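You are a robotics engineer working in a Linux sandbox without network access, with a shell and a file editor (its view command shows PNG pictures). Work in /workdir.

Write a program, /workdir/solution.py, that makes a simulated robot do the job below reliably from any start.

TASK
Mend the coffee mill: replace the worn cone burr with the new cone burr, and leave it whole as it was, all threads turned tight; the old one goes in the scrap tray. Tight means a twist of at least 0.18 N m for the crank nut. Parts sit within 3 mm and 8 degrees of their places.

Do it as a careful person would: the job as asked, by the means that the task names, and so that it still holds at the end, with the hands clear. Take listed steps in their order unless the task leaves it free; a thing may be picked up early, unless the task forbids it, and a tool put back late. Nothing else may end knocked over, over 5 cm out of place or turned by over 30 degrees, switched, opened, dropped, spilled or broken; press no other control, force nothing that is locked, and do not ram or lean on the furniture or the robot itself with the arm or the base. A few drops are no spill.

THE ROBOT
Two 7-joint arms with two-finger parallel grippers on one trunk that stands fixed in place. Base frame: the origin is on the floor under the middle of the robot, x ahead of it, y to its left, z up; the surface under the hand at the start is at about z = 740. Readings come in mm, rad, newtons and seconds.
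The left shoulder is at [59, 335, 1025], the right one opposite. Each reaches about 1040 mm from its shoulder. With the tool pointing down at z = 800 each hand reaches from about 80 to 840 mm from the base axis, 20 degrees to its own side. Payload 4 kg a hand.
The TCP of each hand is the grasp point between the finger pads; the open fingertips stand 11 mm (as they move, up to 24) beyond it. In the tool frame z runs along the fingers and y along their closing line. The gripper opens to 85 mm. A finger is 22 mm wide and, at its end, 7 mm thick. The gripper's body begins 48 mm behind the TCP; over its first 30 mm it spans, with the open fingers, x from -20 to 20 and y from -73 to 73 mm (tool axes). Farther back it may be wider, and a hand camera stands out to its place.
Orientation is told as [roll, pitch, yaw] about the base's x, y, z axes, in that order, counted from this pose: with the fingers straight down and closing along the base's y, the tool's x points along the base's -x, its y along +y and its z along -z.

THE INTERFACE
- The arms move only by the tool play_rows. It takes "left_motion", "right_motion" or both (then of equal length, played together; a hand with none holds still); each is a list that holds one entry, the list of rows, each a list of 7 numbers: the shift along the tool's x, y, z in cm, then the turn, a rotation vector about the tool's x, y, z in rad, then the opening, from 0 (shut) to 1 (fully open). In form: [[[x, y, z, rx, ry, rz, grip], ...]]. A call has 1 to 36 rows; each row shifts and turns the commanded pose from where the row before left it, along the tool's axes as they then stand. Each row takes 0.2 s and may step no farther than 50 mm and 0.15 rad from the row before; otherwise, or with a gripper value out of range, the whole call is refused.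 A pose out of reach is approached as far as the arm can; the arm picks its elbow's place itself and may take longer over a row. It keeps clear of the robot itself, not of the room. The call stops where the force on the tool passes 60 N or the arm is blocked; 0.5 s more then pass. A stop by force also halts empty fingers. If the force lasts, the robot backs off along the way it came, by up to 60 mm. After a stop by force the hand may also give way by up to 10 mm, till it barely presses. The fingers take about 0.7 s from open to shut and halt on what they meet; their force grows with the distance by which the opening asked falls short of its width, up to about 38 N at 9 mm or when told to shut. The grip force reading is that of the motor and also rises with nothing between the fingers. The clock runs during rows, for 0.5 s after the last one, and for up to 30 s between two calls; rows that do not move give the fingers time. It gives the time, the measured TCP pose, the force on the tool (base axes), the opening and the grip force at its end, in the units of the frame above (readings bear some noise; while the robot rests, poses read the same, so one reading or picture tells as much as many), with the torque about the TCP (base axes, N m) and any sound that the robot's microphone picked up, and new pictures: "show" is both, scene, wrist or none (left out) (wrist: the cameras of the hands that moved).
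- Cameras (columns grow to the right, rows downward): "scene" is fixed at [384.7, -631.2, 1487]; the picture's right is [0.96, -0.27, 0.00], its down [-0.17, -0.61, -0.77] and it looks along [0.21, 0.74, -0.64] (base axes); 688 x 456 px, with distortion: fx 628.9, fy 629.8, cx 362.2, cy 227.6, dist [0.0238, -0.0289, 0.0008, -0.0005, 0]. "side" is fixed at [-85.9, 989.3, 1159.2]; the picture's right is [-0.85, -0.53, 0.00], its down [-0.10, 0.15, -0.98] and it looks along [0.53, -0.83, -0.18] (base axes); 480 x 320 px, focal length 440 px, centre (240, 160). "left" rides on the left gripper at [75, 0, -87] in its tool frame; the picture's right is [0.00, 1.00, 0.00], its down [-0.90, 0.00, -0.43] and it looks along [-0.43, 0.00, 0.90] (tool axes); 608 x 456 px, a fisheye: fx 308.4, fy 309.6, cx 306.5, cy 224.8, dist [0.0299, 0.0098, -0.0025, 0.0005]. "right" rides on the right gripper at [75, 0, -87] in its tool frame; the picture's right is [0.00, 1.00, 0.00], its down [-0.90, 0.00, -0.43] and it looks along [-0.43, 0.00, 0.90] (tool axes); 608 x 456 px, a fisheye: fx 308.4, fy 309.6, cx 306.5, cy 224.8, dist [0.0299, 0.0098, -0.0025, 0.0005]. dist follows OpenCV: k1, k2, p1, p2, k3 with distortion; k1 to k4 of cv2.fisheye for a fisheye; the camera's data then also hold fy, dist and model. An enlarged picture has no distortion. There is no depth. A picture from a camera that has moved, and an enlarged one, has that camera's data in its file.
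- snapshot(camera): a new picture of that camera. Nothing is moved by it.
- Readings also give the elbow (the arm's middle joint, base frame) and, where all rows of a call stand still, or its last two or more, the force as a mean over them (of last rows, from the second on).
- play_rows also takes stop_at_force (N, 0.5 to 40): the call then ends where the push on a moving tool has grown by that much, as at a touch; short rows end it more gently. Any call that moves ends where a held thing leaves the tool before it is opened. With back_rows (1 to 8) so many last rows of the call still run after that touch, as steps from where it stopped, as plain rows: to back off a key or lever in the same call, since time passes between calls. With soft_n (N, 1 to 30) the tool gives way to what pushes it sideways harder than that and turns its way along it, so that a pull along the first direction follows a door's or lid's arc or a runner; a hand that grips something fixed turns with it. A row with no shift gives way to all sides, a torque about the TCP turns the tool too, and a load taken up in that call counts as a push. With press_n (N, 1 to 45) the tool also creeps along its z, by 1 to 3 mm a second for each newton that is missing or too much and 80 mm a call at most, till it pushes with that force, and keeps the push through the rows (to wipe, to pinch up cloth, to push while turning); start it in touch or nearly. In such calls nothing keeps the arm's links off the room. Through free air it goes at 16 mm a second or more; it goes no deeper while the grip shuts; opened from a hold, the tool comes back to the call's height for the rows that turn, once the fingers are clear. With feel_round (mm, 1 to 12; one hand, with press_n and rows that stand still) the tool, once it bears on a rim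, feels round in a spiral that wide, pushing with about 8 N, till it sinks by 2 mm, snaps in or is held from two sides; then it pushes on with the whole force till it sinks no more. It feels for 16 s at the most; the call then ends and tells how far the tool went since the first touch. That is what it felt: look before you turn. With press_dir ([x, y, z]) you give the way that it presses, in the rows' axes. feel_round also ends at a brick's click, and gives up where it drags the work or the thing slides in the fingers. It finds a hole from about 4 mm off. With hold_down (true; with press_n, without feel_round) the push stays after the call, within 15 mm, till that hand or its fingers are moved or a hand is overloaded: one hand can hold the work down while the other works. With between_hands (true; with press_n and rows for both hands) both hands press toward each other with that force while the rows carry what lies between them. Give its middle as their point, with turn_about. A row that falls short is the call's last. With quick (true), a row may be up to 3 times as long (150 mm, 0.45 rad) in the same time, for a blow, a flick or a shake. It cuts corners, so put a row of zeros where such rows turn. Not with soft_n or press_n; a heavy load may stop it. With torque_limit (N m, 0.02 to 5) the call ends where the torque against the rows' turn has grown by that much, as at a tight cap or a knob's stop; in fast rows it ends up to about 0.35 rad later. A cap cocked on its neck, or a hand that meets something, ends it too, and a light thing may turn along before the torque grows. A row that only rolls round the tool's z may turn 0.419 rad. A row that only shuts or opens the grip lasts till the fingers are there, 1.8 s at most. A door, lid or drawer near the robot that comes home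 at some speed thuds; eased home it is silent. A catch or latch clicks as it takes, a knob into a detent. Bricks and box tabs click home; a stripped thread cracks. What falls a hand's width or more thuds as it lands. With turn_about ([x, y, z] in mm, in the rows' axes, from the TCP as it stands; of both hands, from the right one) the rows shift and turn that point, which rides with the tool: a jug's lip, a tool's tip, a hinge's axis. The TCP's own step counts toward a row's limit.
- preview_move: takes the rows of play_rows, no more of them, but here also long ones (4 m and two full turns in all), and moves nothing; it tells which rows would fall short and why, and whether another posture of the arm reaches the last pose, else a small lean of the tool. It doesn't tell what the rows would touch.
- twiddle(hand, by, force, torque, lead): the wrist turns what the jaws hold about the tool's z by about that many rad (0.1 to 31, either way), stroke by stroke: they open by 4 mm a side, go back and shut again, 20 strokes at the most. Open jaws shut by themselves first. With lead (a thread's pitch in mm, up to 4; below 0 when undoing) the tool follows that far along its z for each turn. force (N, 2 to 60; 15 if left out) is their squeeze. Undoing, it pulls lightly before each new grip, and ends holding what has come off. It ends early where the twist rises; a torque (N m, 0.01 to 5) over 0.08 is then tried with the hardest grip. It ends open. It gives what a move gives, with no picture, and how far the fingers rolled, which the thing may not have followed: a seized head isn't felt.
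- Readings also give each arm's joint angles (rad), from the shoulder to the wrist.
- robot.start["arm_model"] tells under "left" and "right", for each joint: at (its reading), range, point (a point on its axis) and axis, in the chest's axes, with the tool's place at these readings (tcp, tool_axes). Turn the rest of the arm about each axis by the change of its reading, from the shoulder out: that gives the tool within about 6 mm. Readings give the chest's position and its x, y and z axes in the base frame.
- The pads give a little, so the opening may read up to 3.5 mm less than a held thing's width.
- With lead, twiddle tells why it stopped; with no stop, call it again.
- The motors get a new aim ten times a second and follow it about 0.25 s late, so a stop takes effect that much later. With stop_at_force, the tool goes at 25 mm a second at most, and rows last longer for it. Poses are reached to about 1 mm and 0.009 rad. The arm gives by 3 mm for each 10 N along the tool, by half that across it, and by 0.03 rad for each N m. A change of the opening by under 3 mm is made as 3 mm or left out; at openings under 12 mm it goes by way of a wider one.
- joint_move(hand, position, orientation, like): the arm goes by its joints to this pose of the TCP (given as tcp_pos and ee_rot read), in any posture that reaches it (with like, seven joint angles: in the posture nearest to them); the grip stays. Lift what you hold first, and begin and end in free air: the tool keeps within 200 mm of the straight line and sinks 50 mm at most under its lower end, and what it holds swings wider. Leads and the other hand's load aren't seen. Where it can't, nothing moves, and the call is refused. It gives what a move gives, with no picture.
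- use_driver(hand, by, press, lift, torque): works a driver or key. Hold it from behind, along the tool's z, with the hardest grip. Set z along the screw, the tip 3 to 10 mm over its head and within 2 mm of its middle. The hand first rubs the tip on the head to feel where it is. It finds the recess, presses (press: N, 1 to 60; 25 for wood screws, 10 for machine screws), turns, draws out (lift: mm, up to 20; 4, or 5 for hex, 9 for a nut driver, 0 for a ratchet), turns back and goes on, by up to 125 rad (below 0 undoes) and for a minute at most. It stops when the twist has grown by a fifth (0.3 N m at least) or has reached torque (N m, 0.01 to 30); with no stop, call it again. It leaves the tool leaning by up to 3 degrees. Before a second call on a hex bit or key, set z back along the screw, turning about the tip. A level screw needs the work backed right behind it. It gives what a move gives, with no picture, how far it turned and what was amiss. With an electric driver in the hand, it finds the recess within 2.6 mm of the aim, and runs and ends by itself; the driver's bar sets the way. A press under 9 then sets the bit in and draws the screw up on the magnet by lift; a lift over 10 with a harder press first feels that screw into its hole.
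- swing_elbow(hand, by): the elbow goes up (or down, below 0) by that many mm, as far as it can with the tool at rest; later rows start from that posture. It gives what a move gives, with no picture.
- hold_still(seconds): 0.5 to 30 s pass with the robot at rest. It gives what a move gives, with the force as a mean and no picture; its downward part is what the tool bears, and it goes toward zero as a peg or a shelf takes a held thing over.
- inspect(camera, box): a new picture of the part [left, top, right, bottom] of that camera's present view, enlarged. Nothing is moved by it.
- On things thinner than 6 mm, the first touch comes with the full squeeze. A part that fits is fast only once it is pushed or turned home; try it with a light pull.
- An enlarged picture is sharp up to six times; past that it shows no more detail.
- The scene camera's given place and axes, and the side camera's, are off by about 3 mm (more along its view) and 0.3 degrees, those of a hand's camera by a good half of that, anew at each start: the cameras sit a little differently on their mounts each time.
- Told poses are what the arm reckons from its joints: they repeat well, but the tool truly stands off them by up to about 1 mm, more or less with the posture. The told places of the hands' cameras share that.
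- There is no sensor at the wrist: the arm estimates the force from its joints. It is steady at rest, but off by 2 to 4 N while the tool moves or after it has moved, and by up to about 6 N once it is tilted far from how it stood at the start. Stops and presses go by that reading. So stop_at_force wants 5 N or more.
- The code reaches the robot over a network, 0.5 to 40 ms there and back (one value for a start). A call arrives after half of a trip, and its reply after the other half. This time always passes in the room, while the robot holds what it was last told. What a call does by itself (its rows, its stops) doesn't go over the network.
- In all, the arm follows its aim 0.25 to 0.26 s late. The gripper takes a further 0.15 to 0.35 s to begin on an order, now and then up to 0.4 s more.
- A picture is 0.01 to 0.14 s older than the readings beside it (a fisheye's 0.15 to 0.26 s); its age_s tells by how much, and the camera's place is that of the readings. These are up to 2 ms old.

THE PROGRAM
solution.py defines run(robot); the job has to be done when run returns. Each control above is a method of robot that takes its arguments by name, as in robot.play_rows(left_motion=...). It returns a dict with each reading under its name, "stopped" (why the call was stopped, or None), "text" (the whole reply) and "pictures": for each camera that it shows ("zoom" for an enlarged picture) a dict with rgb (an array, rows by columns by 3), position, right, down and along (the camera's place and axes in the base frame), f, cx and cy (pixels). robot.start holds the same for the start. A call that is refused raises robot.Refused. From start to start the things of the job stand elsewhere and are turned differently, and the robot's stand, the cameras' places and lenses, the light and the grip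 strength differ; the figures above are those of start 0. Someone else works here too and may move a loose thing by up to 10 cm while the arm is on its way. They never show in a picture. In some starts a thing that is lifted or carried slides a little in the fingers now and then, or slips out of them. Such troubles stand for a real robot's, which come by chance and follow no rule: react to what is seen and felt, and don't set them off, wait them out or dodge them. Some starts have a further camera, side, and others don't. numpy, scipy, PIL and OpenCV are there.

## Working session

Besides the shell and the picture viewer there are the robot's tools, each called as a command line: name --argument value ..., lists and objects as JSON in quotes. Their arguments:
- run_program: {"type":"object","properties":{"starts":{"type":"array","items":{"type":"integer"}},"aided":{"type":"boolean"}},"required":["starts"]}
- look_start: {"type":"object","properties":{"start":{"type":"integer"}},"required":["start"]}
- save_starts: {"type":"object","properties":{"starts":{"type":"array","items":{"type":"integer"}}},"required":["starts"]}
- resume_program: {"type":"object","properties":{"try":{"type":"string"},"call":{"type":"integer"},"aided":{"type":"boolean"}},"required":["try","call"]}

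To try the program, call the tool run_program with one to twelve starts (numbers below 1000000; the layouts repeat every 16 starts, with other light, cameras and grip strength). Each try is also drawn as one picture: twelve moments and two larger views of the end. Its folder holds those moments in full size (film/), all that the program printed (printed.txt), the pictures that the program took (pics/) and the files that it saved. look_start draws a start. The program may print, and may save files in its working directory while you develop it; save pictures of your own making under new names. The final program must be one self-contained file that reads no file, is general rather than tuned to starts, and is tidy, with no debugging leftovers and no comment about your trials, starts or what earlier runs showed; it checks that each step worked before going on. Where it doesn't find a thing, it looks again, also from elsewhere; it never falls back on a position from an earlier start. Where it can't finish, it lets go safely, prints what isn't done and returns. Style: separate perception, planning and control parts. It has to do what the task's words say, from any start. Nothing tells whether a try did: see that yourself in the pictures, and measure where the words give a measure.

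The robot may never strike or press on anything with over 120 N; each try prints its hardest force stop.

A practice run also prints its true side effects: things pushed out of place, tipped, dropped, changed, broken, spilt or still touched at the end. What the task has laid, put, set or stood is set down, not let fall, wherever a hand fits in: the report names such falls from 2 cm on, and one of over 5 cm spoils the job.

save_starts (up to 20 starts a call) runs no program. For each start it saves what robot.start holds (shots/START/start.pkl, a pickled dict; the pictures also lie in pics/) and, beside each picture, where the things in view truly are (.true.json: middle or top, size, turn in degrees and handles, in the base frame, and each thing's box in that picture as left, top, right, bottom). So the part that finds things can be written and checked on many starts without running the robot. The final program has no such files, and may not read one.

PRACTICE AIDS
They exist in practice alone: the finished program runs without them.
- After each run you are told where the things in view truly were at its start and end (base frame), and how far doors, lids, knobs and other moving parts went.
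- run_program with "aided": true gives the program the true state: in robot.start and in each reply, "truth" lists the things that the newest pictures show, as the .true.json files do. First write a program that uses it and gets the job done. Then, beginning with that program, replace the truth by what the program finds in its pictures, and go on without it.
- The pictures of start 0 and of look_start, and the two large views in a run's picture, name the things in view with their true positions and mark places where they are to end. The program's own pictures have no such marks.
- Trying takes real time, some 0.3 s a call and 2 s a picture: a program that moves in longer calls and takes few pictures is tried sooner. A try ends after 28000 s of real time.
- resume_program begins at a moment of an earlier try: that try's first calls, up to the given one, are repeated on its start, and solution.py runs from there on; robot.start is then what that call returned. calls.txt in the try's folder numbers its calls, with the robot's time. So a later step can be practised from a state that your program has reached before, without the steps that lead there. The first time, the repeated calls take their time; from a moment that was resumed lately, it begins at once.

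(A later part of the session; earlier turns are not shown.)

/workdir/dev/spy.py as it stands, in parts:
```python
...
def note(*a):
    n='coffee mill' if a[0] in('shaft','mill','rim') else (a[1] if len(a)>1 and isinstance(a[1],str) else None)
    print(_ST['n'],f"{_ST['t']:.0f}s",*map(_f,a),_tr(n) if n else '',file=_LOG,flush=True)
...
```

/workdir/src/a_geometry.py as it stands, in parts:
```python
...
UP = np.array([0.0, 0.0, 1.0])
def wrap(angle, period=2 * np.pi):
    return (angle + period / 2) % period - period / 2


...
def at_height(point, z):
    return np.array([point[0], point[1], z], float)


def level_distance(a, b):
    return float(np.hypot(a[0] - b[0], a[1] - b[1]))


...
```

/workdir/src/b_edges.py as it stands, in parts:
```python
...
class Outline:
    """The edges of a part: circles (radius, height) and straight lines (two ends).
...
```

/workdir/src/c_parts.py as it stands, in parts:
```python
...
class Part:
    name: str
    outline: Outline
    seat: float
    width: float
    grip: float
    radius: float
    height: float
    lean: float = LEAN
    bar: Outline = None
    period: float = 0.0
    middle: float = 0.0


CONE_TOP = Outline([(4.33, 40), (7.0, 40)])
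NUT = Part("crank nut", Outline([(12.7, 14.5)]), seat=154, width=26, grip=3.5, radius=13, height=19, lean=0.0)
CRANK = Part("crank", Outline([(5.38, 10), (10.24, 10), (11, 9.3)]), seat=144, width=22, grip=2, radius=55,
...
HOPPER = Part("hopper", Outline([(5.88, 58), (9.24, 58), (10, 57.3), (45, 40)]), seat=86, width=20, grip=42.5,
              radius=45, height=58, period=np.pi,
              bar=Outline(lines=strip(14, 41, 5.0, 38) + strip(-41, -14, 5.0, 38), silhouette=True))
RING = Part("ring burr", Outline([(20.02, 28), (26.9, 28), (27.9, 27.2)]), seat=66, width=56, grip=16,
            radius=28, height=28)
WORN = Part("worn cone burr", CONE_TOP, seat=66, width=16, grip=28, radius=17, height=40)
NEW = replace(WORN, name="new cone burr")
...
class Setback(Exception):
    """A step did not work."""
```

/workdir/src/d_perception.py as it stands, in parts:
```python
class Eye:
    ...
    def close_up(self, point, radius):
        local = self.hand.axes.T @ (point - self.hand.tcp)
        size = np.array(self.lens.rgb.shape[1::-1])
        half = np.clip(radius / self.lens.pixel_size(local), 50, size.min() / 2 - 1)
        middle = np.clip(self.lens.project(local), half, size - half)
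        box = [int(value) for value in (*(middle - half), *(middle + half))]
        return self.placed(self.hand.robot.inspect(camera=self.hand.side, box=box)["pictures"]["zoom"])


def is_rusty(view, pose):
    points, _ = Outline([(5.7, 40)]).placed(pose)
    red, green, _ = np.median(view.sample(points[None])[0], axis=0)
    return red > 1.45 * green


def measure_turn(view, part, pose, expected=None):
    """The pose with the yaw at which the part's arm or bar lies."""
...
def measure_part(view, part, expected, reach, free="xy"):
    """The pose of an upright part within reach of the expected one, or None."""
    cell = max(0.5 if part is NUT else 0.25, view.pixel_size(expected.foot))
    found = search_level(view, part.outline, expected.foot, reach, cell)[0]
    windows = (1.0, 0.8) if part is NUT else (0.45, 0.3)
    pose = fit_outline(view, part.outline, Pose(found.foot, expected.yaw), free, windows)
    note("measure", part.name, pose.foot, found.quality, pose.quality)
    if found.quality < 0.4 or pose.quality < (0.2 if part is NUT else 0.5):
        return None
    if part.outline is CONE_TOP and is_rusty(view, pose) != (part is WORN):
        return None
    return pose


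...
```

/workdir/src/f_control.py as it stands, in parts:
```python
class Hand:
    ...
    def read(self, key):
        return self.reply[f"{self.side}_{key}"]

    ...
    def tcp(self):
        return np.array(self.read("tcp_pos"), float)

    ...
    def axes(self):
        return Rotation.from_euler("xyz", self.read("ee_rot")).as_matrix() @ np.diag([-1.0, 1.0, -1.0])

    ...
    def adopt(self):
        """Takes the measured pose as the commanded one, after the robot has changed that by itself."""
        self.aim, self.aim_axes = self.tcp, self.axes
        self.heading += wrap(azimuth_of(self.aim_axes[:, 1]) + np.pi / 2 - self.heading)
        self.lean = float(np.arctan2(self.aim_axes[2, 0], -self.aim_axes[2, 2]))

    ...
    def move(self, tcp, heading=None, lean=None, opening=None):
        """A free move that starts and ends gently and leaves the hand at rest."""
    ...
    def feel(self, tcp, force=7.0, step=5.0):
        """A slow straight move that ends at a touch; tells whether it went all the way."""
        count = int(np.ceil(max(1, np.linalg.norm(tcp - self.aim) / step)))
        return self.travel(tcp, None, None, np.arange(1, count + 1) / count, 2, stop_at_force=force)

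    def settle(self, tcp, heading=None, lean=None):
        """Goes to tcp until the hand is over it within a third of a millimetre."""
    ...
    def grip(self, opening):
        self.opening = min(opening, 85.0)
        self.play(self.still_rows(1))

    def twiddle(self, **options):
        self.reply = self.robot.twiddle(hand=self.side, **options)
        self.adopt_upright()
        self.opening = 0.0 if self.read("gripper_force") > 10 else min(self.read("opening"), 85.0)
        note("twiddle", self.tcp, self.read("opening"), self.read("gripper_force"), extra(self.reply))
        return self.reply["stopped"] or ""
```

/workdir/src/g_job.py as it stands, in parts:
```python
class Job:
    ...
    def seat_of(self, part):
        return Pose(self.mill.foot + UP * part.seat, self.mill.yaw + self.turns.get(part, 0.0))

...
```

```bash
cd /workdir && cat src/e_planning.py src/f_control.py
```

```text
@dataclass
class Hold:
    """How a part sits in the hand."""
    part: Part
    offset: np.ndarray
    lean: float
    twist: float = 0.0

    @classmethod
    def planned(cls, part):
        corner = np.array([-11.0 if part.lean else 0.0, 0.0, fingertip(part.width)])
        return cls(part, corner - tool_axes(0.0, part.lean).T @ UP * part.grip, part.lean)

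    def tcp_for(self, foot, heading):
        return foot - tool_axes(heading, self.lean) @ self.offset


WRIST = 309.5
ARM_SPAN = (310.0, 732.0)


def wrist_distance(shoulder, tcp, heading, lean):
    return np.linalg.norm(tcp - WRIST * tool_axes(heading, lean)[:, 2] - shoulder, axis=-1)


def upright_ceiling(shoulder, point):
    """The highest place over point for the TCP with the tool straight down."""
    return shoulder[2] - WRIST + np.sqrt(max(ARM_SPAN[1] ** 2 - level_distance(shoulder, point) ** 2, 0.0))


def hand_shape(width):
    """Points on the outside of a hand that is open around this width, in the tool frame."""
    fingers = width / 2 + 8
    slices = [(20, 11, fingers + 8), (0, 12, fingers + 18), (-20, 16, fingers + 35), (-45, 20, 73), (-75, 38, 73),
              (-120, 50, 50)]
    return np.array([(x, y, z) for z, depth, half in slices for x in (-depth, depth)
                     for y in np.linspace(-half, half, 9)])


class BenchMap:
    """How high things stand on the bench; whatever is neither bare bench nor known counts as tall."""

    CELL, CELLS, TALL = 4.0, 110, 130.0

    def __init__(self, view, level, known):
        self.centre = np.array([450.0, 0.0, level])
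        self.grid = level_grid(self.centre, self.CELLS, self.CELL)
        self.tops = np.where(bare_bench(view, self.centre, self.CELLS, self.CELL), 0.0, self.TALL)
        for middle, radius, height in known:
            self.tops[np.linalg.norm((self.grid - middle)[..., :2], axis=-1) < radius] = height
        self.room = cv2.distanceTransform(np.uint8(self.tops == 0), cv2.DIST_L2, 5) * self.CELL

    def look_up(self, layer, points):
        cells = np.round((points - self.centre)[..., :2] / self.CELL).astype(int) + self.CELLS
        cells = np.clip(cells, 0, 2 * self.CELLS)
        return layer[cells[..., 1], cells[..., 0]]

    def awkwardness(self, shoulder, part, feet, heading):
        """The cost of taking the part at each of feet with this heading: near things, reach, wrist twist."""
        tcps = Hold.planned(part).tcp_for(feet, heading)
        shape = tcps[:, None] + hand_shape(part.width) @ tool_axes(heading, part.lean).T
        overlap = np.maximum(self.look_up(self.tops, shape) + 5 - (shape[..., 2] - self.centre[2]), 0)
        overlap[np.linalg.norm((shape - feet[:, None])[..., :2], axis=-1) < part.width / 2 + 20] = 0
        cost = overlap.sum(-1) * 0.2
        for lift in (0, 170):
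            span = wrist_distance(shoulder, tcps + UP * lift, heading, part.lean)
            cost += 100 * (np.maximum(ARM_SPAN[0] - span, 0) + np.maximum(span - ARM_SPAN[1] + 15, 0))
        outward = np.arctan2(feet[:, 1] - shoulder[1], feet[:, 0] - shoulder[0])
        return cost + 120 * wrap(heading - outward) ** 2

    def best_heading(self, shoulder, part, foot, headings=None):
        if headings is None:
            headings = azimuth_of(foot - shoulder) + np.arange(-1.2, 1.21, 0.1)
        return float(min(headings, key=lambda heading: self.awkwardness(shoulder, part, foot[None], heading)[0]))

    def parking(self, shoulder, part, start, twist):
        """A free place near start to set the part down, and the heading for it."""
        feet = self.grid[::3, ::3].reshape(-1, 3)
        best = (np.inf, None, None)
        for heading in np.arange(-1.6, 1.61, 0.2):
            room = self.look_up(self.room, feet + direction(heading + twist) * part.middle) - part.radius
            free = room > 12
            if free.any():
                cost = (self.awkwardness(shoulder, part, feet[free], heading) + 8 * np.maximum(45 - room[free], 0)
                        + 0.5 * np.linalg.norm((feet[free] - start)[:, :2], axis=-1))
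                best = min(best, (cost.min(), feet[free][cost.argmin()], float(heading)), key=lambda item: item[0])
        if best[1] is None:
            raise Setback(f"there is no free place for the {part.name}")
        note("parking", part.name, best[1], best[2], best[0])
        return best[1:]


class Hand:
    """One arm, moved by the TCP's place, the heading of its camera side and its lean from the vertical."""

    POSTURES = {"left": [-0.2, 0.2, -0.65, 1.45, 0.1, 1.55, 2.7], "right": [-0.2, 0.3, -0.8, 1.4, 0.2, 1.55, 2.5]}

    def __init__(self, robot, side):
        self.robot, self.side, self.reply = robot, side, robot.start
        self.shoulder = np.add(robot.start["chest position"], robot.start["arm_model"][side]["point"][1])
        self.opening = 85.0
        self.adopt_upright()

    def read(self, key):
        return self.reply[f"{self.side}_{key}"]

    @property
    def tcp(self):
        return np.array(self.read("tcp_pos"), float)

    @property
    def axes(self):
        return Rotation.from_euler("xyz", self.read("ee_rot")).as_matrix() @ np.diag([-1.0, 1.0, -1.0])

    def outward(self, point):
        return azimuth_of(point - self.shoulder)

    def adopt(self):
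        """Takes the measured pose as the commanded one, after the robot has changed that by itself."""
        self.aim, self.aim_axes = self.tcp, self.axes
        self.heading += wrap(azimuth_of(self.aim_axes[:, 1]) + np.pi / 2 - self.heading)
        self.lean = float(np.arctan2(self.aim_axes[2, 0], -self.aim_axes[2, 2]))

    def adopt_upright(self):
        """As adopt, reading from the last joint how far round the upright hand is wound."""
        self.heading = self.outward(self.tcp) + self.read("joint angles")[6] * (-1 if self.side == "left" else 1)
        self.adopt()

    def unfold(self):
        """Brings an arm whose shoulder is turned backward into the usual posture."""
        if abs(self.read("joint angles")[0]) > 1.5:
            place = [430.0, float(np.sign(self.shoulder[1]) * 190), 1110.0]
            self.reply = self.robot.joint_move(hand=self.side, position=place, orientation=[0.0, 0.0, 0.0],
                                               like=self.POSTURES[self.side])
            self.adopt_upright()

    def play(self, rows, **options):
        for first in range(0, len(rows), 36):
            self.reply = self.robot.play_rows(**{f"{self.side}_motion": [rows[first:first + 36]]}, **options)
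            if self.reply["stopped"]:
                break

    def still_rows(self, count):
        return [[0.0] * 6 + [self.opening / 85]] * count

    def travel(self, tcp, heading, lean, shares, rest, **options):
        """Plays the straight way to a pose; tells whether the pose was reached."""
        heading = self.heading if heading is None else heading
        lean = self.lean if lean is None else lean
        place, axes, rows = self.aim, self.aim_axes, []
        for share in shares:
            next_place = self.aim + (tcp - self.aim) * share
            next_axes = tool_axes(self.heading + (heading - self.heading) * share,
                                  self.lean + (lean - self.lean) * share)
            rotation = Rotation.from_matrix(axes.T @ next_axes).as_rotvec()
            rows.append([*map(float, axes.T @ (next_place - place) / 10), *map(float, rotation), self.opening / 85])
            place, axes = next_place, next_axes
        self.play(rows + self.still_rows(rest), **options)
        self.heading, self.lean = heading, lean
        error = self.tcp - tcp
        if self.reply["stopped"] or np.linalg.norm(error) > 3:
            note("short", tcp, error, self.reply["stopped"], self.read("joint angles"), self.read("wrist_force"))
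            self.adopt()
            return False
        self.aim = tcp + 0.6 * error
        self.aim_axes = turn(0.6 * Rotation.from_matrix(self.axes @ axes.T).as_rotvec()) @ axes
        return True

    def move(self, tcp, heading=None, lean=None, opening=None):
        """A free move that starts and ends gently and leaves the hand at rest."""
        self.opening = self.opening if opening is None else min(opening, 85.0)
        for _ in range(2):
            turning = np.hypot(0 if heading is None else heading - self.heading, 0 if lean is None else lean - self.lean)
            count = int(np.ceil(max(2, np.linalg.norm(tcp - self.aim) / 26, turning / 0.08)))
            if self.travel(tcp, heading, lean, (1 - np.cos(np.pi * np.arange(1, count + 1) / count)) / 2, 2):
                return
            if self.reply["stopped"]:
                raise Setback(f"a move was stopped: {self.reply['stopped']}")
        raise Setback("a pose was out of reach")

    def feel(self, tcp, force=7.0, step=5.0):
        """A slow straight move that ends at a touch; tells whether it went all the way."""
        count = int(np.ceil(max(1, np.linalg.norm(tcp - self.aim) / step)))
        return self.travel(tcp, None, None, np.arange(1, count + 1) / count, 2, stop_at_force=force)

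    def settle(self, tcp, heading=None, lean=None):
        """Goes to tcp until the hand is over it within a third of a millimetre."""
        for _ in range(5):
            self.move(tcp, heading, lean)
            if level_distance(self.tcp, tcp) < 0.35:
                return
            self.move(tcp + UP * 2)
        self.move(tcp)

    def grip(self, opening):
        self.opening = min(opening, 85.0)
        self.play(self.still_rows(1))

    def twiddle(self, **options):
        self.reply = self.robot.twiddle(hand=self.side, **options)
        self.adopt_upright()
        self.opening = 0.0 if self.read("gripper_force") > 10 else min(self.read("opening"), 85.0)
        note("twiddle", self.tcp, self.read("opening"), self.read("gripper_force"), extra(self.reply))
        return self.reply["stopped"] or ""
```

```bash
cd /workdir && cat src/g_job.py dev/spy.py dev/build.sh dev/pv.py; ls runs dev
```

```text
class Job:
    CRANK_SAG = 0.157
    CRANK_DRAG = np.radians(4.0)

    def __init__(self, robot):
        self.hands = {side: Hand(robot, side) for side in ("left", "right")}
        self.hand = self.eye = self.mill = self.tray = self.hold = None
        self.level = BENCH
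        self.fitted = [WORN, RING, HOPPER, CRANK, NUT]
        self.loose = {}
        self.turns = {}

    # Looking around

    def use_hand(self, side):
        for hand in self.hands.values():
            if hand.side != side:
                if hand is self.hand:
                    hand.move(at_height(hand.aim, 1100.0), lean=0.0)
                hand.move(np.array([330.0, 500.0 * np.sign(hand.shoulder[1]), 1120.0]))
        self.hand = self.hands[side]
        self.hand.unfold()
        self.eye = Eye(self.hand)
        for sideways in (0.0, -120.0, 120.0):
            self.go_high(sideways, LEAN)
            if self.eye.calibrate():
                break

    def rise(self):
        """Takes the empty hand straight up, clear of everything on the bench."""
        hand = self.hand
        if hand.aim[2] < self.level + 225:
            place = at_height(hand.aim, self.level + 235)
            while wrist_distance(hand.shoulder, place, hand.heading, hand.lean) > ARM_SPAN[1] - 5:
                place -= direction(hand.outward(place)) * 5
            hand.move(place)

    def go_high(self, sideways, lean):
        self.rise()
        self.hand.move(np.array([480.0, sideways, self.level + 320]), 0.0, lean, 85.0)

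    def vantages(self, lean):
        """Pictures of the bench from one place after another."""
        for sideways, leaning in ((0.0, lean), (0.0, LEAN - lean), (-130.0, 0.33), (130.0, 0.33)):
            self.go_high(sideways, leaning)
            yield self.eye.overview()

    def known_things(self):
        things = [(self.mill.foot, 100, 80), (self.mill.foot, 50, 185), (self.tray.foot, 72, 20)]
        return things + [(pose.foot + direction(pose.yaw) * part.middle, part.radius + 15, part.height)
                         for part, pose in self.loose.items()]

    def map_bench(self):
        return BenchMap(next(self.vantages(0.0)), self.level, self.known_things())

    def hover(self, point, height, heading, lean=LEAN, opening=85.0):
        """Brings the fingertips of the empty hand to this height over point."""
        tcp = Hold.planned(replace(WORN, grip=0.0, lean=lean)).tcp_for(at_height(point, self.level + height), heading)
        if level_distance(self.hand.aim, tcp) > 30 or abs(heading - self.hand.heading) > 0.3:
            self.rise()
            self.hand.move(at_height(tcp, max(tcp[2], self.level + 235)), heading, lean, opening)
        self.hand.move(tcp, heading, lean, opening)

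    def see_mill(self, foot):
        """Measures the mill from straight above; tells whether it is there."""
        self.hover(foot, 205, self.hand.outward(foot))
        view = self.eye.close_up(at_height(foot, self.level + 100), 105)
        pose = measure_mill(view, MILL_WITH_HOPPER if HOPPER in self.fitted else MILL_BARE, foot, 35)
        if pose is None:
            return None
        if self.mill is None:
            self.level = pose.foot[2]
        else:
            pose.yaw = self.mill.yaw + wrap(pose.yaw - self.mill.yaw, np.pi / 2)
        self.mill = Pose(at_height(pose.foot, self.level), pose.yaw)
        return view

    def spot_mill(self):
        """Likely places of the mill, the likeliest first."""
        outline = MILL_WITH_HOPPER if HOPPER in self.fitted else MILL_BARE
        for view in self.vantages(LEAN):
            for pose in search_level(view, outline, np.array([600.0, 0.0, self.level]), 240, 2.0,
                                     np.radians(np.arange(0, 90, 3)), count=3):
                near = min(level_distance(hand.shoulder, pose.foot) for hand in self.hands.values())
                if pose.quality > 0.4 and near < 760:
                    yield pose.foot

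    def find_mill(self):
        """Measures the mill where it was or else wherever it is now; gives the picture from above."""
        places = itertools.chain([self.mill.foot] if self.mill else [], self.spot_mill())
        for foot in places:
            if self.mill is None:
                nearer = min(self.hands.values(), key=lambda hand: level_distance(hand.shoulder, foot))
                if nearer is not self.hand:
                    self.use_hand(nearer.side)
            view = self.see_mill(foot)
            if view is not None and level_distance(foot, self.mill.foot) > 8:
                view = self.see_mill(self.mill.foot)
            if view is not None:
                return view
        raise Setback("the mill was not found")

    def find_tray(self):
        for view in self.vantages(0.0):
            pose = find_tray(view, np.array([500.0, 0.0, self.level]), 280)
            if pose:
                self.tray = pose
                return
        raise Setback("the scrap tray was not found")

    def find_loose(self, part):
        """Looks over the whole bench for a part that stands on it."""
        for view in self.vantages(0.0):
            for guess in search_level(view, part.outline, np.array([500.0, 0.0, self.level]), 290, 1.0, count=5):
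                close = self.eye.close_up(guess.foot + UP * part.height, part.radius + 20)
                pose = measure_part(close, part, guess, 8)
                if pose:
                    self.loose[part] = measure_turn(close, part, pose) if part.bar else pose
                    return
        raise Setback(f"the {part.name} was not found")

    def seat_of(self, part):
        return Pose(self.mill.foot + UP * part.seat, self.mill.yaw + self.turns.get(part, 0.0))

    def see_shaft(self):
        foot = measure_shaft(self.eye.close_up(self.mill.foot + UP * SHAFT_TOP, 22), self.mill.foot)
        if foot is None:
            raise Setback("the shaft is not where it was")
        self.mill.foot = foot

    # Holding

    def held_pose(self):
        hand, hold = self.hand, self.hold
        return Pose(hand.tcp + hand.axes @ hold.offset, hand.heading + hold.twist)

    def close_on(self, part, pose, heading):
        """Lowers the open hand round the part and shuts it."""
        hand, hold = self.hand, Hold.planned(part)
        target = hold.tcp_for(pose.foot, heading)
        hand.settle(at_height(target, min(hand.aim[2], target[2] + 25)), heading, part.lean)
        if not hand.feel(target, 8.0):
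            raise Setback(f"something is in the way of the {part.name}")
        hand.grip(0.0)
        note("grip", part.name, hand.read("opening"), hand.read("gripper_force"), hand.tcp - target)
        if abs(hand.read("opening") - part.width + 0.6) > 2.0:
            hand.grip(part.width + 16)
            raise Setback(f"the {part.name} is not between the fingers")
        hold.offset = hand.axes.T @ (pose.foot - hand.tcp) * (1, 0, 1)
        hold.twist = wrap(pose.yaw - heading)
        self.hold = hold

    def carry(self, foot, heading=None):
        heading = self.hand.heading if heading is None else heading
        self.hand.move(self.hold.tcp_for(foot, heading), heading, self.hold.lean)

    def check_hold(self):
        """Measures how the part sits in the hand now."""
        hand, hold = self.hand, self.hold
        part, expected = hold.part, self.held_pose()
        view = self.eye.close_up(expected.foot + UP * part.height, part.radius + 10)
        pose = measure_part(view, part, expected, 6, "xy" if part is NUT else "xyz")
        if pose is None:
            raise Setback(f"the {part.name} has shifted in the fingers")
        note("hold", part.name, turn(-UP * hand.heading) @ (pose.foot - expected.foot))
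        hold.offset = hand.axes.T @ (pose.foot - hand.tcp)
        if part.bar:
            hold.twist = wrap(measure_turn(view, part, pose, expected.yaw).yaw - hand.heading)

    def lower_to(self, foot, force=7.0):
        """Lowers the held part until it bears on something; tells how far over foot it ended."""
        self.hand.feel(self.hold.tcp_for(foot - UP * 7, self.hand.heading), force, 3.5)
        gap = self.held_pose().foot[2] - foot[2]
        note("lowered", self.hold.part.name, gap, self.hand.read("wrist_force"))
        return gap

    def release(self):
        part, self.hold = self.hold.part, None
        self.hand.grip(part.width + 16)

    def set_down(self, foot, heading):
        """Stands the held part on the bench or in the tray."""
        part = self.hold.part
        self.carry(at_height(foot, self.held_pose().foot[2]), heading)
        self.carry(foot + UP * 22)
        if abs(self.lower_to(foot)) > 4:
            raise Setback(f"the {part.name} did not come to stand")
        self.loose[part] = Pose(at_height(self.held_pose().foot, foot[2]), self.held_pose().yaw)
        self.release()
        self.hand.move(self.hand.aim + UP * 45)
        pose = measure_part(self.eye.close_up(foot + UP * part.height, part.radius + 15), part, self.loose[part], 8)
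        if pose:
            self.loose[part] = pose

    def headings_for(self, part, pose):
        """The headings with which the part can be gripped, or None for any."""
        if part is not CRANK:
            return None
        outward = self.hand.outward(pose.foot)
        along = outward + wrap(pose.yaw - outward, np.pi)
        return [along + np.clip(outward - along, -0.25, 0.25)]

    def pick_from_bench(self, part):
        bench = self.map_bench()
        for _ in range(4):
            pose = self.loose[part]
            heading = bench.best_heading(self.hand.shoulder, part, pose.foot, self.headings_for(part, pose))
            self.hover(pose.foot, 75, heading, part.lean, part.width + 30)
            view = self.eye.close_up(pose.foot + UP * part.height, part.radius + 20)
            seen = measure_part(view, part, pose, 12)
            if seen:
                break
            self.find_loose(part)
            bench = self.map_bench()
        else:
            raise Setback(f"the {part.name} was not found")
        self.loose[part] = pose = measure_turn(view, part, seen) if part.bar else seen
        self.hand.grip(part.width + 16)
        self.close_on(part, pose, heading)
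        del self.loose[part]

    def pick_from_mill(self, part):
        hand, view = self.hand, self.find_mill()
        pose = self.seat_of(part)
        if part.bar:
            pose = measure_turn(view, part, pose)
        heading = (self.headings_for(part, pose) or [hand.outward(pose.foot)])[0]
        self.hover(pose.foot, 190, heading, part.lean, part.width + 16)
        self.see_shaft()
        pose.foot = self.seat_of(part).foot
        self.close_on(part, pose, heading)
        if part is CRANK:
            self.hold.lean += self.CRANK_SAG * np.cos(self.hold.twist)
            self.carry(self.held_pose().foot + UP * 0.5)
        clear = at_height(self.held_pose().foot, self.level + SHAFT_TOP + 10)
        if not hand.feel(self.hold.tcp_for(clear, heading), 12.0):
            raise Setback(f"the {part.name} did not come off")
        self.fitted.remove(part)
        self.check_hold()

    # The steps

    def survey(self):
        self.use_hand("left")
        view = self.find_mill()
        for part in (CRANK, HOPPER):
            self.turns[part] = measure_turn(view, part, self.seat_of(part)).yaw - self.mill.yaw
        self.find_tray()
        self.find_loose(NEW)

    def over_shaft(self, height):
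        """The upright tool's TCP over the shaft, as near to height as the arm reaches."""
        foot = self.mill.foot
        return at_height(foot, min(self.level + height, upright_ceiling(self.hand.shoulder, foot)))

    def unscrew_nut(self):
        hand = self.hand
        self.find_mill()
        heading = hand.outward(self.mill.foot)
        hand.move(self.over_shaft(240) - direction(heading) * 30 + UP * 30, heading, 0.0, NUT.width + 16)
        hand.move(self.over_shaft(210))
        rim = Outline([(45, 126)], silhouette=True)
        view = self.eye.close_up(self.mill.foot + UP * 126, 60)
        pose = fit_outline(view, rim, search_level(view, rim, self.mill.foot, 8, 0.4)[0], "xy", (1.2, 0.8, 0.4))
        note("rim", pose.foot, pose.quality)
        self.mill.foot = pose.foot
        self.close_on(NUT, self.seat_of(NUT), heading)
        for _ in range(8):
            if "come off" in hand.twiddle(by=-31, force=30, lead=-1.25):
                break
        else:
            raise Setback("the nut did not come off")
        hand.opening = 0.0
        self.fitted.remove(NUT)
        self.hold.offset = hand.axes.T @ (at_height(hand.tcp, hand.tcp[2] - self.hold.offset[2] - 1.5) - hand.tcp)
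        hand.move(at_height(hand.aim, max(self.over_shaft(205)[2], hand.aim[2])))
        self.rise()
        self.check_hold()

    def take_off(self, part):
        bench = self.map_bench()
        self.unscrew_nut() if part is NUT else self.pick_from_mill(part)
        self.set_down(*bench.parking(self.hand.shoulder, part, self.mill.foot, self.hold.twist))

    def scrap(self, part):
        self.find_tray()
        bench = self.map_bench()
        self.pick_from_mill(part)
        foot = self.tray.foot + UP * TRAY_FLOOR
        self.set_down(foot, bench.best_heading(self.hand.shoulder, part, foot))

    def bring_over_shaft(self, extra_turn=0.0):
        """Carries the held part beside the shaft's tip, measures both, and centres it just over the tip."""
        hand, hold = self.hand, self.hold
        part, outward = hold.part, hand.outward(self.mill.foot)
        heading = outward
        if part.period:
            heading += wrap(self.seat_of(part).yaw + extra_turn - hold.twist - outward, part.period)
        side = direction(heading + np.copysign(np.pi / 2, outward - heading))
        back = direction(heading) * 25 + side * 20 if part is CRANK else direction(heading) * (part.radius + 14)
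        high = self.level + SHAFT_TOP + 12
        self.carry(at_height(self.held_pose().foot, high + 12 * (part is CRANK or part is NUT)))
        self.carry(at_height(self.mill.foot - back, high + 12 * (part is CRANK or part is NUT)), heading)
        self.carry(at_height(self.mill.foot - back, high - 4))
        self.see_shaft()
        self.check_hold()
        if part.period:
            heading += wrap(self.seat_of(part).yaw + extra_turn - hold.twist - heading, part.period)
        self.carry(at_height(self.mill.foot - back, high - 8), heading)
        hand.settle(hold.tcp_for(self.mill.foot + UP * (SHAFT_TOP + 4), heading))

    def put_on(self, part):
        self.pick_from_bench(part)
        self.bring_over_shaft(self.CRANK_DRAG if part is CRANK else 0.0)
        if abs(self.lower_to(self.seat_of(part).foot)) > 3:
            raise Setback(f"the {part.name} did not go down to its seat")
        self.release()
        self.fitted.append(part)
        self.hand.feel(at_height(self.hand.aim, self.level + 205))
        view = self.eye.close_up(self.seat_of(part).foot + UP * part.height, part.radius + 10)
        measure_part(view, part, self.seat_of(part), 5, "xyz")

    def screw_on_nut(self):
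        hand = self.hand
        self.pick_from_bench(NUT)
        self.bring_over_shaft()
        self.lower_to(self.mill.foot + UP * (SHAFT_TOP - 3), 6.0)
        self.hold = None
        self.fitted.append(NUT)
        for _ in range(6):
            if "torque" in hand.twiddle(by=31, force=15, lead=1.25, torque=0.3):
                break
        hand.twiddle(by=2, force=15, lead=1.25, torque=0.3)
        hand.grip(NUT.width + 16)
        hand.move(at_height(hand.aim, self.over_shaft(205)[2]))
        view = self.find_mill()
        for part in (CRANK, HOPPER):
            note("final", part.name, np.degrees(wrap(measure_turn(view, part, self.seat_of(part)).yaw - self.seat_of(part).yaw, part.period)))

    def mend(self):
        self.survey()
        for part in (NUT, CRANK, HOPPER, RING):
            self.take_off(part)
        self.scrap(WORN)
        for part in (NEW, RING, HOPPER, CRANK):
            self.put_on(part)
        self.screw_on_nut()
        self.go_high(0.0, 0.0)


def run(robot):
    job = Job(robot)
    try:
        job.mend()
    except Setback as setback:
        print("Not done:", setback)

import pickle as _pk, sys as _sys
_LOG=open('log.txt','w'); _ST={'n':0,'t':0,'T':{},'last':{}}
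_NAMES={'crank':'mill crank','hopper':'mill hopper','new cone burr':'cone burr'}
def extra(r):
    return ' / '.join(l for l in r['text'].split('\n') if not l.startswith(('left_','right_','chest','t:')) and 'joints allow' not in l)[:330]
def _f(a):
    if isinstance(a,(np.ndarray,list)): return '['+' '.join(f'{x:.2f}' for x in a)+']'
    return f'{a:.2f}' if isinstance(a,(float,np.floating)) else str(a)
def _tr(n):
    t=_ST['T'].get(_NAMES.get(n,n))
    return '' if not t or 'centre' not in t else f" <T {t['centre'][0]:.0f} {t['centre'][1]:.0f} z{t['foot_top_z'][0]:.0f} y{t['yaw']:.0f} t{t.get('tilt')}>"
def note(*a):
    n='coffee mill' if a[0] in('shaft','mill','rim') else (a[1] if len(a)>1 and isinstance(a[1],str) else None)
    print(_ST['n'],f"{_ST['t']:.0f}s",*map(_f,a),_tr(n) if n else '',file=_LOG,flush=True)
class _Spy:
    def __init__(s,r): s._r=r; s.start=r.start; s.Refused=r.Refused; _ST['T']={t['name']:t for t in r.start.get('truth') or []}
    def __getattr__(s,name):
        f=getattr(s._r,name)
        def g(**k):
            _ST['n']+=1; r=f(**k); _ST['t']=r.get('t',_ST['t'])
            if r.get('pictures'):
                _ST['T']={t['name']:t for t in r.get('truth') or []}
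                for c,p in r['pictures'].items(): _pk.dump(dict({k:v for k,v in p.items() if k!='rgb'},truth=r.get('truth'),read=_ST['last']),open(f"cam{_ST['n']:03d}.pkl",'wb'))
            elif 'left_tcp_pos' in r:
                _ST['last']={k:v for k,v in r.items() if k not in('pictures','text','truth')}
                e=extra(r)
                if name=='play_rows' and e and any(w in e.lower() for w in('sound','heard','thud','left the','slip','slid')): note('text',e)
            return r
        return g
_run=run
def run(robot):
    try: _run(_Spy(robot))
    finally: note('end')
cd /workdir; cat src/[a-g]_*.py dev/spy.py > solution.py; python3 -m py_compile solution.py
import sys,glob,pickle,numpy as np
from PIL import Image
sys.path.insert(0,'/workdir/dev'); from mont import mont
def files(run):
    cams=sorted(glob.glob(f'/workdir/runs/{run}/cam*.pkl')); pics=sorted(glob.glob(f'/workdir/runs/{run}/pics/*.png'),key=lambda f:int(f.split('/')[-1].split('_')[0]))[-len(cams):]
    return {int(c.split('cam')[-1][:-4]):(c,p) for c,p in zip(cams,pics)}
def pic(run,n):
    c,p=files(run)[n]; return dict(pickle.load(open(c,'rb')),rgb=np.array(Image.open(p).convert('RGB')))
if __name__=='__main__':
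    fs=[]
    for a in sys.argv[1:]:
        if '_' in a: run=a; continue
        fs.append(files(run)[int(a)][1])
    mont(fs,'/workdir/dev/m1.png',min(len(fs),4),400)
dev:
build.sh
collect.py
e1.py
e10.py
e2.py
e3.py
e4.py
e5.py
e6.py
e7.py
e8.py
e9.py
geo.py
lay.py
lib0.py
lib1.py
m1.png
m2.png
m3.png
mont.py
overview.py
pv.py
reach.py
scene0.png
scene1.png
scene2.png
scene3.png
show.py
spy.py
t1.py
t2.py
t3.py
t4.py
t5.py
t6.py
t7.py
t8.py
t9.py
vis1.py
x1.py

runs:
002_start0
003_start0
004_start0
005_start0
006_start0
007_start0
008_start0
009_start0
010_start0
011_start0
012_start0
013_start0
014_start0
014_start1
014_start2
014_start3
014_start4
014_start5
014_start6
014_start7
015_start0
015_start1
016_start0
017_start0
018_start0
```

```bash
cd /workdir && cat runs/015_start1/log.txt | cut -c1-260; cat dev/x1.py; cat runs/018_start0/log.txt | cut -c1-300
```

```text
4 14s calibrate [-0.36 -0.42 -4.77] 0.97 
12 38s calibrate [-0.96 -0.38 -0.35] 0.97 
15 43s mill [679.11 -30.69 739.89] 35.38 0.89 0.52  <T 678 -29 z740 y-145 t0>
15 43s turn crank 215.05 0.92 0.56  <T 644 -54 z884 y-145 t0>
15 43s turn hopper 35.57 0.39 0.26  <T 678 -29 z826 y-145 t0>
17 47s tray [518.00 54.00 739.89] 0.96 2.81 
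20 48s measure new cone burr [619.01 -288.80 739.89] 0.52 0.48  <T 514 -56 z740 y49 t0>
21 48s measure new cone burr [514.72 -57.05 739.89] 1.00 0.98  <T 514 -56 z740 y49 t0>
26 54s mill [679.21 -31.02 739.91] 35.30 0.88 0.52  <T 678 -29 z740 y-145 t0>
29 59s rim [678.68 -30.33 739.89] 0.53  <T 678 -29 z740 y-145 t0>
32 64s grip crank nut 25.60 35.00 [0.02 0.43 0.08]  <T 678 -29 z894 y-145 t0>
33 143s twiddle [678.20 -29.80 923.90] 38.70 0.20 fingers rolled: -15.359 / strokes: 6 
34 213s twiddle [678.40 -29.80 927.20] 38.40 0.10 fingers rolled: -12.566 / strokes: 5 
35 282s twiddle [678.90 -29.90 935.30] 25.20 35.20 fingers rolled: -12.566 / strokes: 5 / stopped: it has come off its thread and is still held 
38 285s measure crank nut [665.60 -37.00 946.39] 0.68 0.28  <T 665 -37 z947 y20 t1>
38 285s hold crank nut [-0.47 0.07 0.00]  <T 665 -37 z947 y20 t1>
38 285s parking crank nut [550.00 -140.00 739.89] 0.40 84.59  <T 665 -37 z947 y20 t1>
42 299s short [550.36 -139.77 761.50] [0.94 0.57 6.40] stopped in row 10 (right hand): the force on the tool changed by as much as was asked; the commanded pose now lies on the row's line, as far along as the tool got [0.47 0.83 0.17 1.57 -0.19 0.75 0.19] [0.5
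42 299s lowered crank nut -0.60 [0.50 -0.80 0.20]  <T 665 -37 z947 y20 t1>
45 301s measure crank nut [551.73 -139.34 739.89] 0.88 0.43  <T 551 -139 z740 y-142 t0>
51 311s mill [679.24 -30.61 739.84] 35.26 0.88 0.51  <T 678 -29 z740 y-145 t0>
51 311s turn crank 215.01 0.90 0.35  <T 643 -55 z871 y-145 t9>
53 313s shaft [678.79 -30.26 739.89] 0.97 1.00  <T 678 -29 z740 y-145 t0>
60 323s grip crank 21.60 35.00 [-0.70 -0.04 -0.13]  <T 643 -55 z871 y-145 t9>
63 327s measure crank [679.18 -29.89 914.98] 0.52 0.46  <T 645 -53 z916 y-145 t0>
63 327s end 

def run(robot):
    h=Hand(robot,'left'); h.opening=0
    def st(tag):
        T={t['name']:t for t in robot.snapshot(camera='left')['truth']}
        print(tag,h.read('tcp_pos'),h.read('wrist_force'),h.read('opening'),*[(T[n]['foot_top_z'][0],T[n]['tilt']) for n in('crank nut','coffee mill')],extra(h.reply)[:190])
    p=h.tcp; h.play(h.still_rows(3)); st('rest')
    h.feel(p+UP*9,7.,1.5); st('pull 7'); h.move(p)
    h.feel(p+UP*9,25.,1.5); st('pull 25'); h.move(p); st('back')
0 0s short [677.90 28.70 929.70] [0.00 0.00 -9.00] stopped in row 5 (left hand): the force on the tool changed by as much as was asked; the commanded pose now lies on the row's line, as far along as the tool got [0.43 1.10 -0.13 0.44 0.12 1.61 -0.02] [1.00 -2.70 -0.20] 
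0 0s short [677.90 28.70 929.70] [0.10 -0.10 -8.90] None [0.43 1.10 -0.13 0.42 0.11 1.62 -0.02] [2.10 -4.20 -11.70] 
```

View /workdir/start0/pics/000_scene.png

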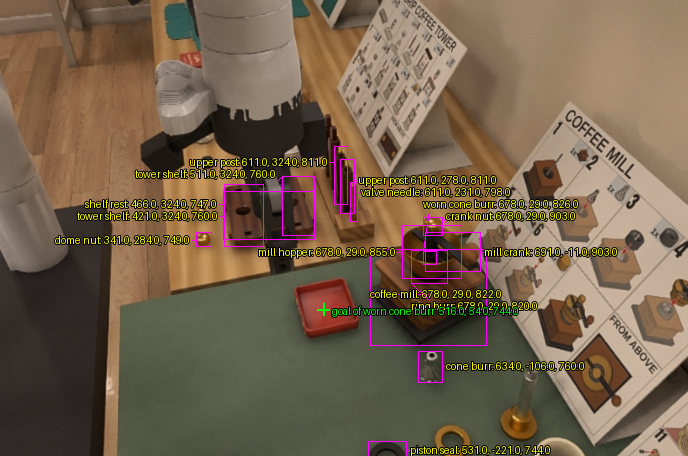

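```bash
cd /workdir && python3 dev/pv.py 015_start1 38 51 53 63 && cat runs/015_start0/log.txt | cut -c1-220 | tail -12
```

```text
20 32s mill [678.37 29.15 739.34] 18.25 0.90 0.71  <T 678 29 z740 y-72 t0>
23 37s rim [678.07 28.77 739.42] 0.40  <T 678 29 z740 y-72 t0>
36 55s grip crank nut 25.30 38.00 [-0.37 -0.07 0.15]  <T 678 29 z894 y-72 t0>
37 117s twiddle [678.00 28.10 923.30] 38.40 0.00 fingers rolled: -12.217 / strokes: 5 
38 188s twiddle [677.80 28.50 925.10] 38.40 0.10 fingers rolled: -12.566 / strokes: 5 
39 260s twiddle [678.10 28.70 927.10] 38.40 0.10 fingers rolled: -12.566 / strokes: 5 
40 314s twiddle [677.60 27.80 927.80] 38.10 0.00 fingers rolled: -4.154 / strokes: 6 / stopped: it turns too hard, or the strokes slip, at about 0.55 N m 
41 380s twiddle [677.30 29.50 930.00] 38.70 0.10 fingers rolled: -10.647 / strokes: 5 
42 456s twiddle [678.10 28.80 931.40] 39.70 0.00 fingers rolled: -6.37 / strokes: 7 
43 527s twiddle [678.00 28.30 933.20] 38.40 0.00 fingers rolled: -12.584 / strokes: 6 
44 597s twiddle [677.70 28.90 936.50] 38.10 0.00 fingers rolled: -6.388 / strokes: 6 
44 597s end 
```

View /workdir/dev/m1.png

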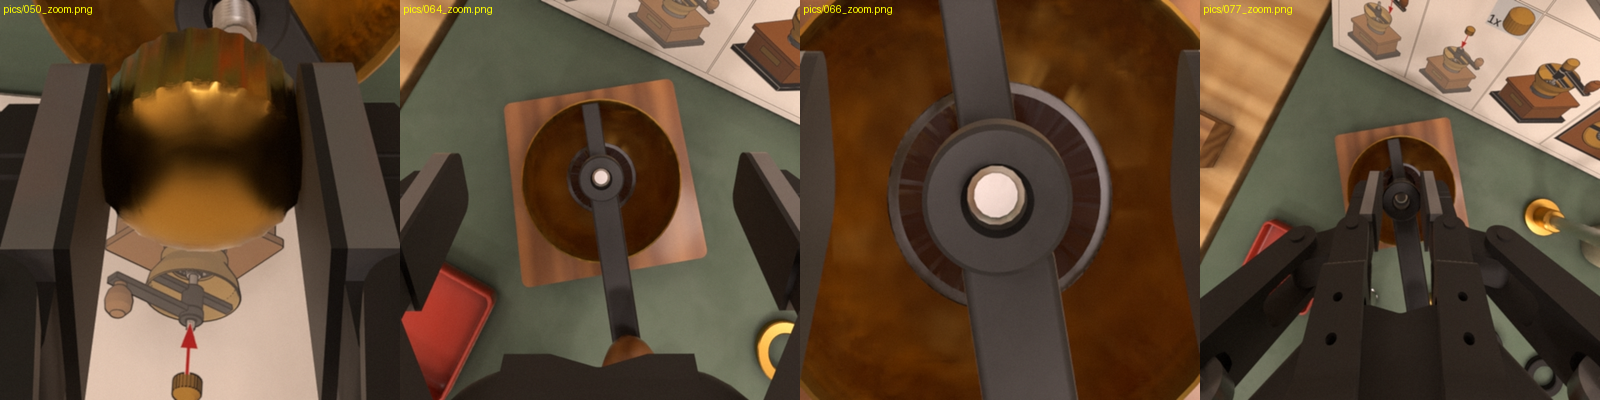

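```bash
cd /workdir && python3 - <<'EOF'
import re
def sub(f,a,b,n=1):
    s=open(f).read(); assert a in s,(f,a); open(f,'w').write(s.replace(a,b,n))
c='src/c_parts.py'
sub(c,"    middle: float = 0.0\n","    middle: float = 0.0\n    field: float = 22.0\n    match: float = 0.5\n")
sub(c,'Outline([(12.7, 14.5)]), seat=154, width=26, grip=3.5, radius=13, height=19, lean=0.0)','Outline([(12.7, 14.5)]), seat=154, width=26, grip=3.5, radius=13, height=19, lean=0.0,\n           match=0.15)')
sub(c,'radius=45, height=58, period=np.pi,','radius=45, height=58, period=np.pi, field=52, match=0.4,')
sub(c,'radius=28, height=28)','radius=28, height=28, field=34)')
sub(c,'radius=17, height=40)','radius=17, height=40, match=0.7)')
sub(c,'''    match: float = 0.5
''','''    match: float = 0.5

    @property
    def face(self):
        return self.outline.points[:, 2].max()
''')
d='src/d_perception.py'
sub(d,"pose.quality < (0.2 if part is NUT else 0.5)","pose.quality < part.match")
sub(d,'''def is_rusty''','''    def locate(self, part, expected, reach, free="xy", guess_turn=False):
        """The pose of an upright part within reach of the expected one, or None."""
        pose = measure_part(self.close_up(expected.foot + UP * part.face, part.field + reach), part, expected, reach,
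                            free)
        if pose and part.bar:
            view = self.close_up(pose.foot + UP * part.face, 70)
            pose = measure_turn(view, part, pose, None if guess_turn else expected.yaw)
        return pose


def is_rusty''')
s=open(d).read().replace('''["zoom"])


    def locate''','''["zoom"])

    def locate''');open(d,'w').write(s)
f='src/f_control.py'
sub(f,'''        if self.reply["stopped"] or np.linalg.norm(error) > 3:
            note("short", tcp, error, self.reply["stopped"], self.read("joint angles"), self.read("wrist_force"))
            self.adopt()
            return False
''','''        if self.reply["stopped"] or np.linalg.norm(error) > 3:
            note("short", tcp, error, (self.reply["stopped"] or "")[:24], self.read("wrist_force"))
            if self.reply["stopped"] or "out of reach" in self.reply["text"]:
                self.adopt()
            else:
                self.aim, self.aim_axes = tcp, axes
            return False
''')
sub(f,'''    def settle(self, tcp, heading=None, lean=None):
        """Goes to tcp until the hand is over it within a third of a millimetre."""
        for _ in range(5):
            self.move(tcp, heading, lean)
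            if level_distance(self.tcp, tcp) < 0.35:''','''    def settle(self, tcp, heading=None, lean=None, within=0.4):
        """Goes to tcp until the hand is over it within so many millimetres."""
        for _ in range(5):
            self.move(tcp, heading, lean)
            if level_distance(self.tcp, tcp) < within:''')
g='src/g_job.py'
sub(g,"heading, part.lean)\n        if not hand.feel(target, 8.0)","heading, part.lean, 0.6)\n        if not hand.feel(target, 8.0)")
sub(g,'''                close = self.eye.close_up(guess.foot + UP * part.height, part.radius + 20)
                pose = measure_part(close, part, guess, 8)
                if pose:
                    self.loose[part] = measure_turn(close, part, pose) if part.bar else pose
''','''                pose = self.eye.locate(part, guess, 8, guess_turn=True)
                if pose:
                    self.loose[part] = pose
''')
sub(g,'''        view = self.eye.close_up(expected.foot + UP * part.height, part.radius + 10)
        pose = measure_part(view, part, expected, 6, "xy" if part is NUT else "xyz")
''','''        pose = self.eye.locate(part, expected, 6, "xy" if part is NUT else "xyz")
''')
sub(g,'''        if part.bar:
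            hold.twist = wrap(measure_turn(view, part, pose, expected.yaw).yaw - hand.heading)
''','''        hold.twist = wrap(pose.yaw - hand.heading)
''')
sub(g,'''        pose = measure_part(self.eye.close_up(foot + UP * part.height, part.radius + 15), part, self.loose[part], 8)
''','''        pose = self.eye.locate(part, self.loose[part], 8)
''')
sub(g,'''            view = self.eye.close_up(pose.foot + UP * part.height, part.radius + 20)
            seen = measure_part(view, part, pose, 12)
''','''            seen = self.eye.locate(part, pose, 12, guess_turn=True)
''')
sub(g,"self.loose[part] = pose = measure_turn(view, part, seen) if part.bar else seen","self.loose[part] = pose = seen")
sub(g,'''        for _ in range(8):
            if "come off" in hand.twiddle(by=-31, force=30, lead=-1.25):
                break
        else:
            raise Setback("the nut did not come off")
        hand.opening = 0.0
        self.fitted.remove(NUT)
        self.hold.offset = hand.axes.T @ (at_height(hand.tcp, hand.tcp[2] - self.hold.offset[2] - 1.5) - hand.tcp)
''','''        seated = hand.tcp
        for turns in range(1, 16):
            if "come off" in hand.twiddle(by=-2 * np.pi, force=30, lead=-self.PITCH):
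                break
            place = seated + UP * min(turns * self.PITCH, 8.0)
            hand.move(place, heading, 0.0, NUT.width + 12)
            hand.grip(0.0)
            if hand.feel(place + UP * 6, 7.0, 1.5):
                break
            hand.move(place)
        else:
            raise Setback("the nut did not come off")
        hand.opening = 0.0
        self.fitted.remove(NUT)
        self.hold.offset[2] += 1.0
''')
sub(g,"    CRANK_SAG = 0.157\n","    PITCH = 1.25\n    CRANK_SAG = 0.157\n")
sub(g,'''        view = self.eye.close_up(self.seat_of(part).foot + UP * part.height, part.radius + 10)
        measure_part(view, part, self.seat_of(part), 5, "xyz")
''','''        self.eye.locate(part, self.seat_of(part), 5, "xyz")
''')
EOF
sh dev/build.sh
```

```text
(no output)
```

run_program --starts '[0,1]' --aided true

```text
start 0: the program ran to its end; ended at 504 s after 172 calls; force stops 0; side effects: cm cone is still touched; picture: runs/019_start0/film.png
truly, at the start (base frame, mm): coffee mill middle [678.0, 29.0, 822.0], turned -72.0 degrees; cone burr middle [634.0, -106.0, 760.0], turned 164.0 degrees; ring burr middle [678.0, 29.0, 820.0], turned -72.0 degrees; mill hopper middle [678.0, 29.0, 855.0], turned -72.0 degrees; mill crank middle [691.0, -11.0, 903.0], turned -72.0 degrees; crank nut middle [678.0, 29.0, 903.0], turned -72.0 degrees; worn cone burr middle [678.0, 29.0, 826.0], turned -72.0 degrees; scrap tray top [516.0, 54.0, 744.0], turned -90.0 degrees; valve needle middle [611.0, 231.0, 798.0], turned -90.0 degrees; tower shelf middle [421.0, 324.0, 760.0], turned -90.0 degrees; upper post middle [611.0, 278.0, 811.0], turned -90.0 degrees; piston seal middle [531.0, -221.0, 744.0], turned -90.0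 degrees; dome nut middle [341.0, 284.0, 749.0], turned -90.0 degrees; tower shelf middle [511.0, 324.0, 760.0], turned -90.0 degrees; upper post middle [611.0, 324.0, 811.0], turned -90.0 degrees; shelf rest middle [466.0, 324.0, 747.0], turned -90.0 degrees
truly, at the end (base frame, mm): coffee mill middle [678.0, 29.0, 822.0], turned -72.0 degrees; cone burr middle [678.0, 29.0, 889.0], turned 167.0 degrees; ring burr middle [286.0, -104.0, 754.0], turned -126.0 degrees; mill hopper middle [430.0, -272.0, 769.0], turned -103.0 degrees; mill crank middle [432.0, -108.0, 759.0], turned -71.0 degrees; crank nut middle [550.0, -68.0, 749.0], turned -80.0 degrees; worn cone burr middle [516.0, 56.0, 764.0], turned -77.0 degrees; scrap tray top [516.0, 54.0, 744.0], turned -90.0 degrees; scrap tray middle [516.0, 54.0, 750.0], turned -90.0 degrees; valve needle middle [611.0, 231.0, 798.0], turned -90.0 degrees; mill leaflet middle [892.0, -66.0, 873.0], turned -90.0 degrees; upper post middle [611.0, 278.0, 811.0], turned -90.0 degrees; piston middle [716.0, -221.0, 804.0], turned -90.0 degrees; spacer ring middle [621.0, -221.0, 744.0], turned -90.0 degrees; upper post middle [611.0, 324.0, 811.0], turned -90.0 degrees; peg board middle [611.0, 324.0, 757.0], turned -90.0 degrees
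Not done: the new cone burr did not go down to its seat

start 1: the program ran to its end; ended at 377 s after 87 calls; force stops 0; side effects: none; picture: runs/019_start1/film.png
truly, at the start (base frame, mm): coffee mill middle [678.0, -29.0, 822.0], turned -145.0 degrees; cone burr middle [514.0, -56.0, 760.0], turned 49.0 degrees; ring burr middle [678.0, -29.0, 820.0], turned -145.0 degrees; mill hopper middle [678.0, -29.0, 855.0], turned -145.0 degrees; mill crank middle [644.0, -54.0, 903.0], turned -145.0 degrees; crank nut middle [678.0, -29.0, 903.0], turned -145.0 degrees; worn cone burr middle [678.0, -29.0, 826.0], turned -145.0 degrees; scrap tray top [516.0, 54.0, 744.0], turned -90.0 degrees; valve needle middle [611.0, 231.0, 798.0], turned -90.0 degrees; upper post middle [611.0, 278.0, 811.0], turned -90.0 degrees; tower shelf middle [421.0, 324.0, 760.0], turned -90.0 degrees; dome nut middle [341.0, 284.0, 749.0], turned -90.0 degrees; upper post middle [611.0, 324.0, 811.0], turned -90.0 degrees; tower shelf middle [511.0, 324.0, 760.0], turned -90.0 degrees; shelf rest middle [466.0, 324.0, 747.0], turned -90.0 degrees; scrap tray middle [516.0, 54.0, 750.0], turned -90.0 degrees
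truly, at the end (base frame, mm): coffee mill middle [678.0, -29.0, 822.0], turned -145.0 degrees; cone burr middle [514.0, -56.0, 760.0], turned 49.0 degrees; ring burr middle [678.0, -29.0, 820.0], turned -145.0 degrees; mill hopper middle [678.0, -29.0, 855.0], turned -145.0 degrees; mill crank middle [368.0, 10.0, 759.0], turned -122.0 degrees; crank nut middle [551.0, -138.0, 749.0], turned -142.0 degrees; worn cone burr middle [678.0, -29.0, 826.0], turned -145.0 degrees; scrap tray top [516.0, 54.0, 744.0], turned -90.0 degrees; scrap tray middle [516.0, 54.0, 750.0], turned -90.0 degrees; dome nut middle [341.0, 284.0, 749.0], turned -90.0 degrees; tower shelf middle [421.0, 324.0, 760.0], turned -90.0 degrees; shelf rest middle [466.0, 324.0, 747.0], turned -90.0 degrees; valve needle middle [611.0, 231.0, 798.0], turned -90.0 degrees; piston seal middle [531.0, -221.0, 744.0], turned -90.0 degrees; tower shelf middle [511.0, 324.0, 760.0], turned -90.0 degrees; dome nut middle [341.0, 364.0, 749.0], turned -90.0 degrees
Not done: a move was stopped: stopped in row 8 (right hand): the held thing left the tool; the commanded pose is now the measured one
```

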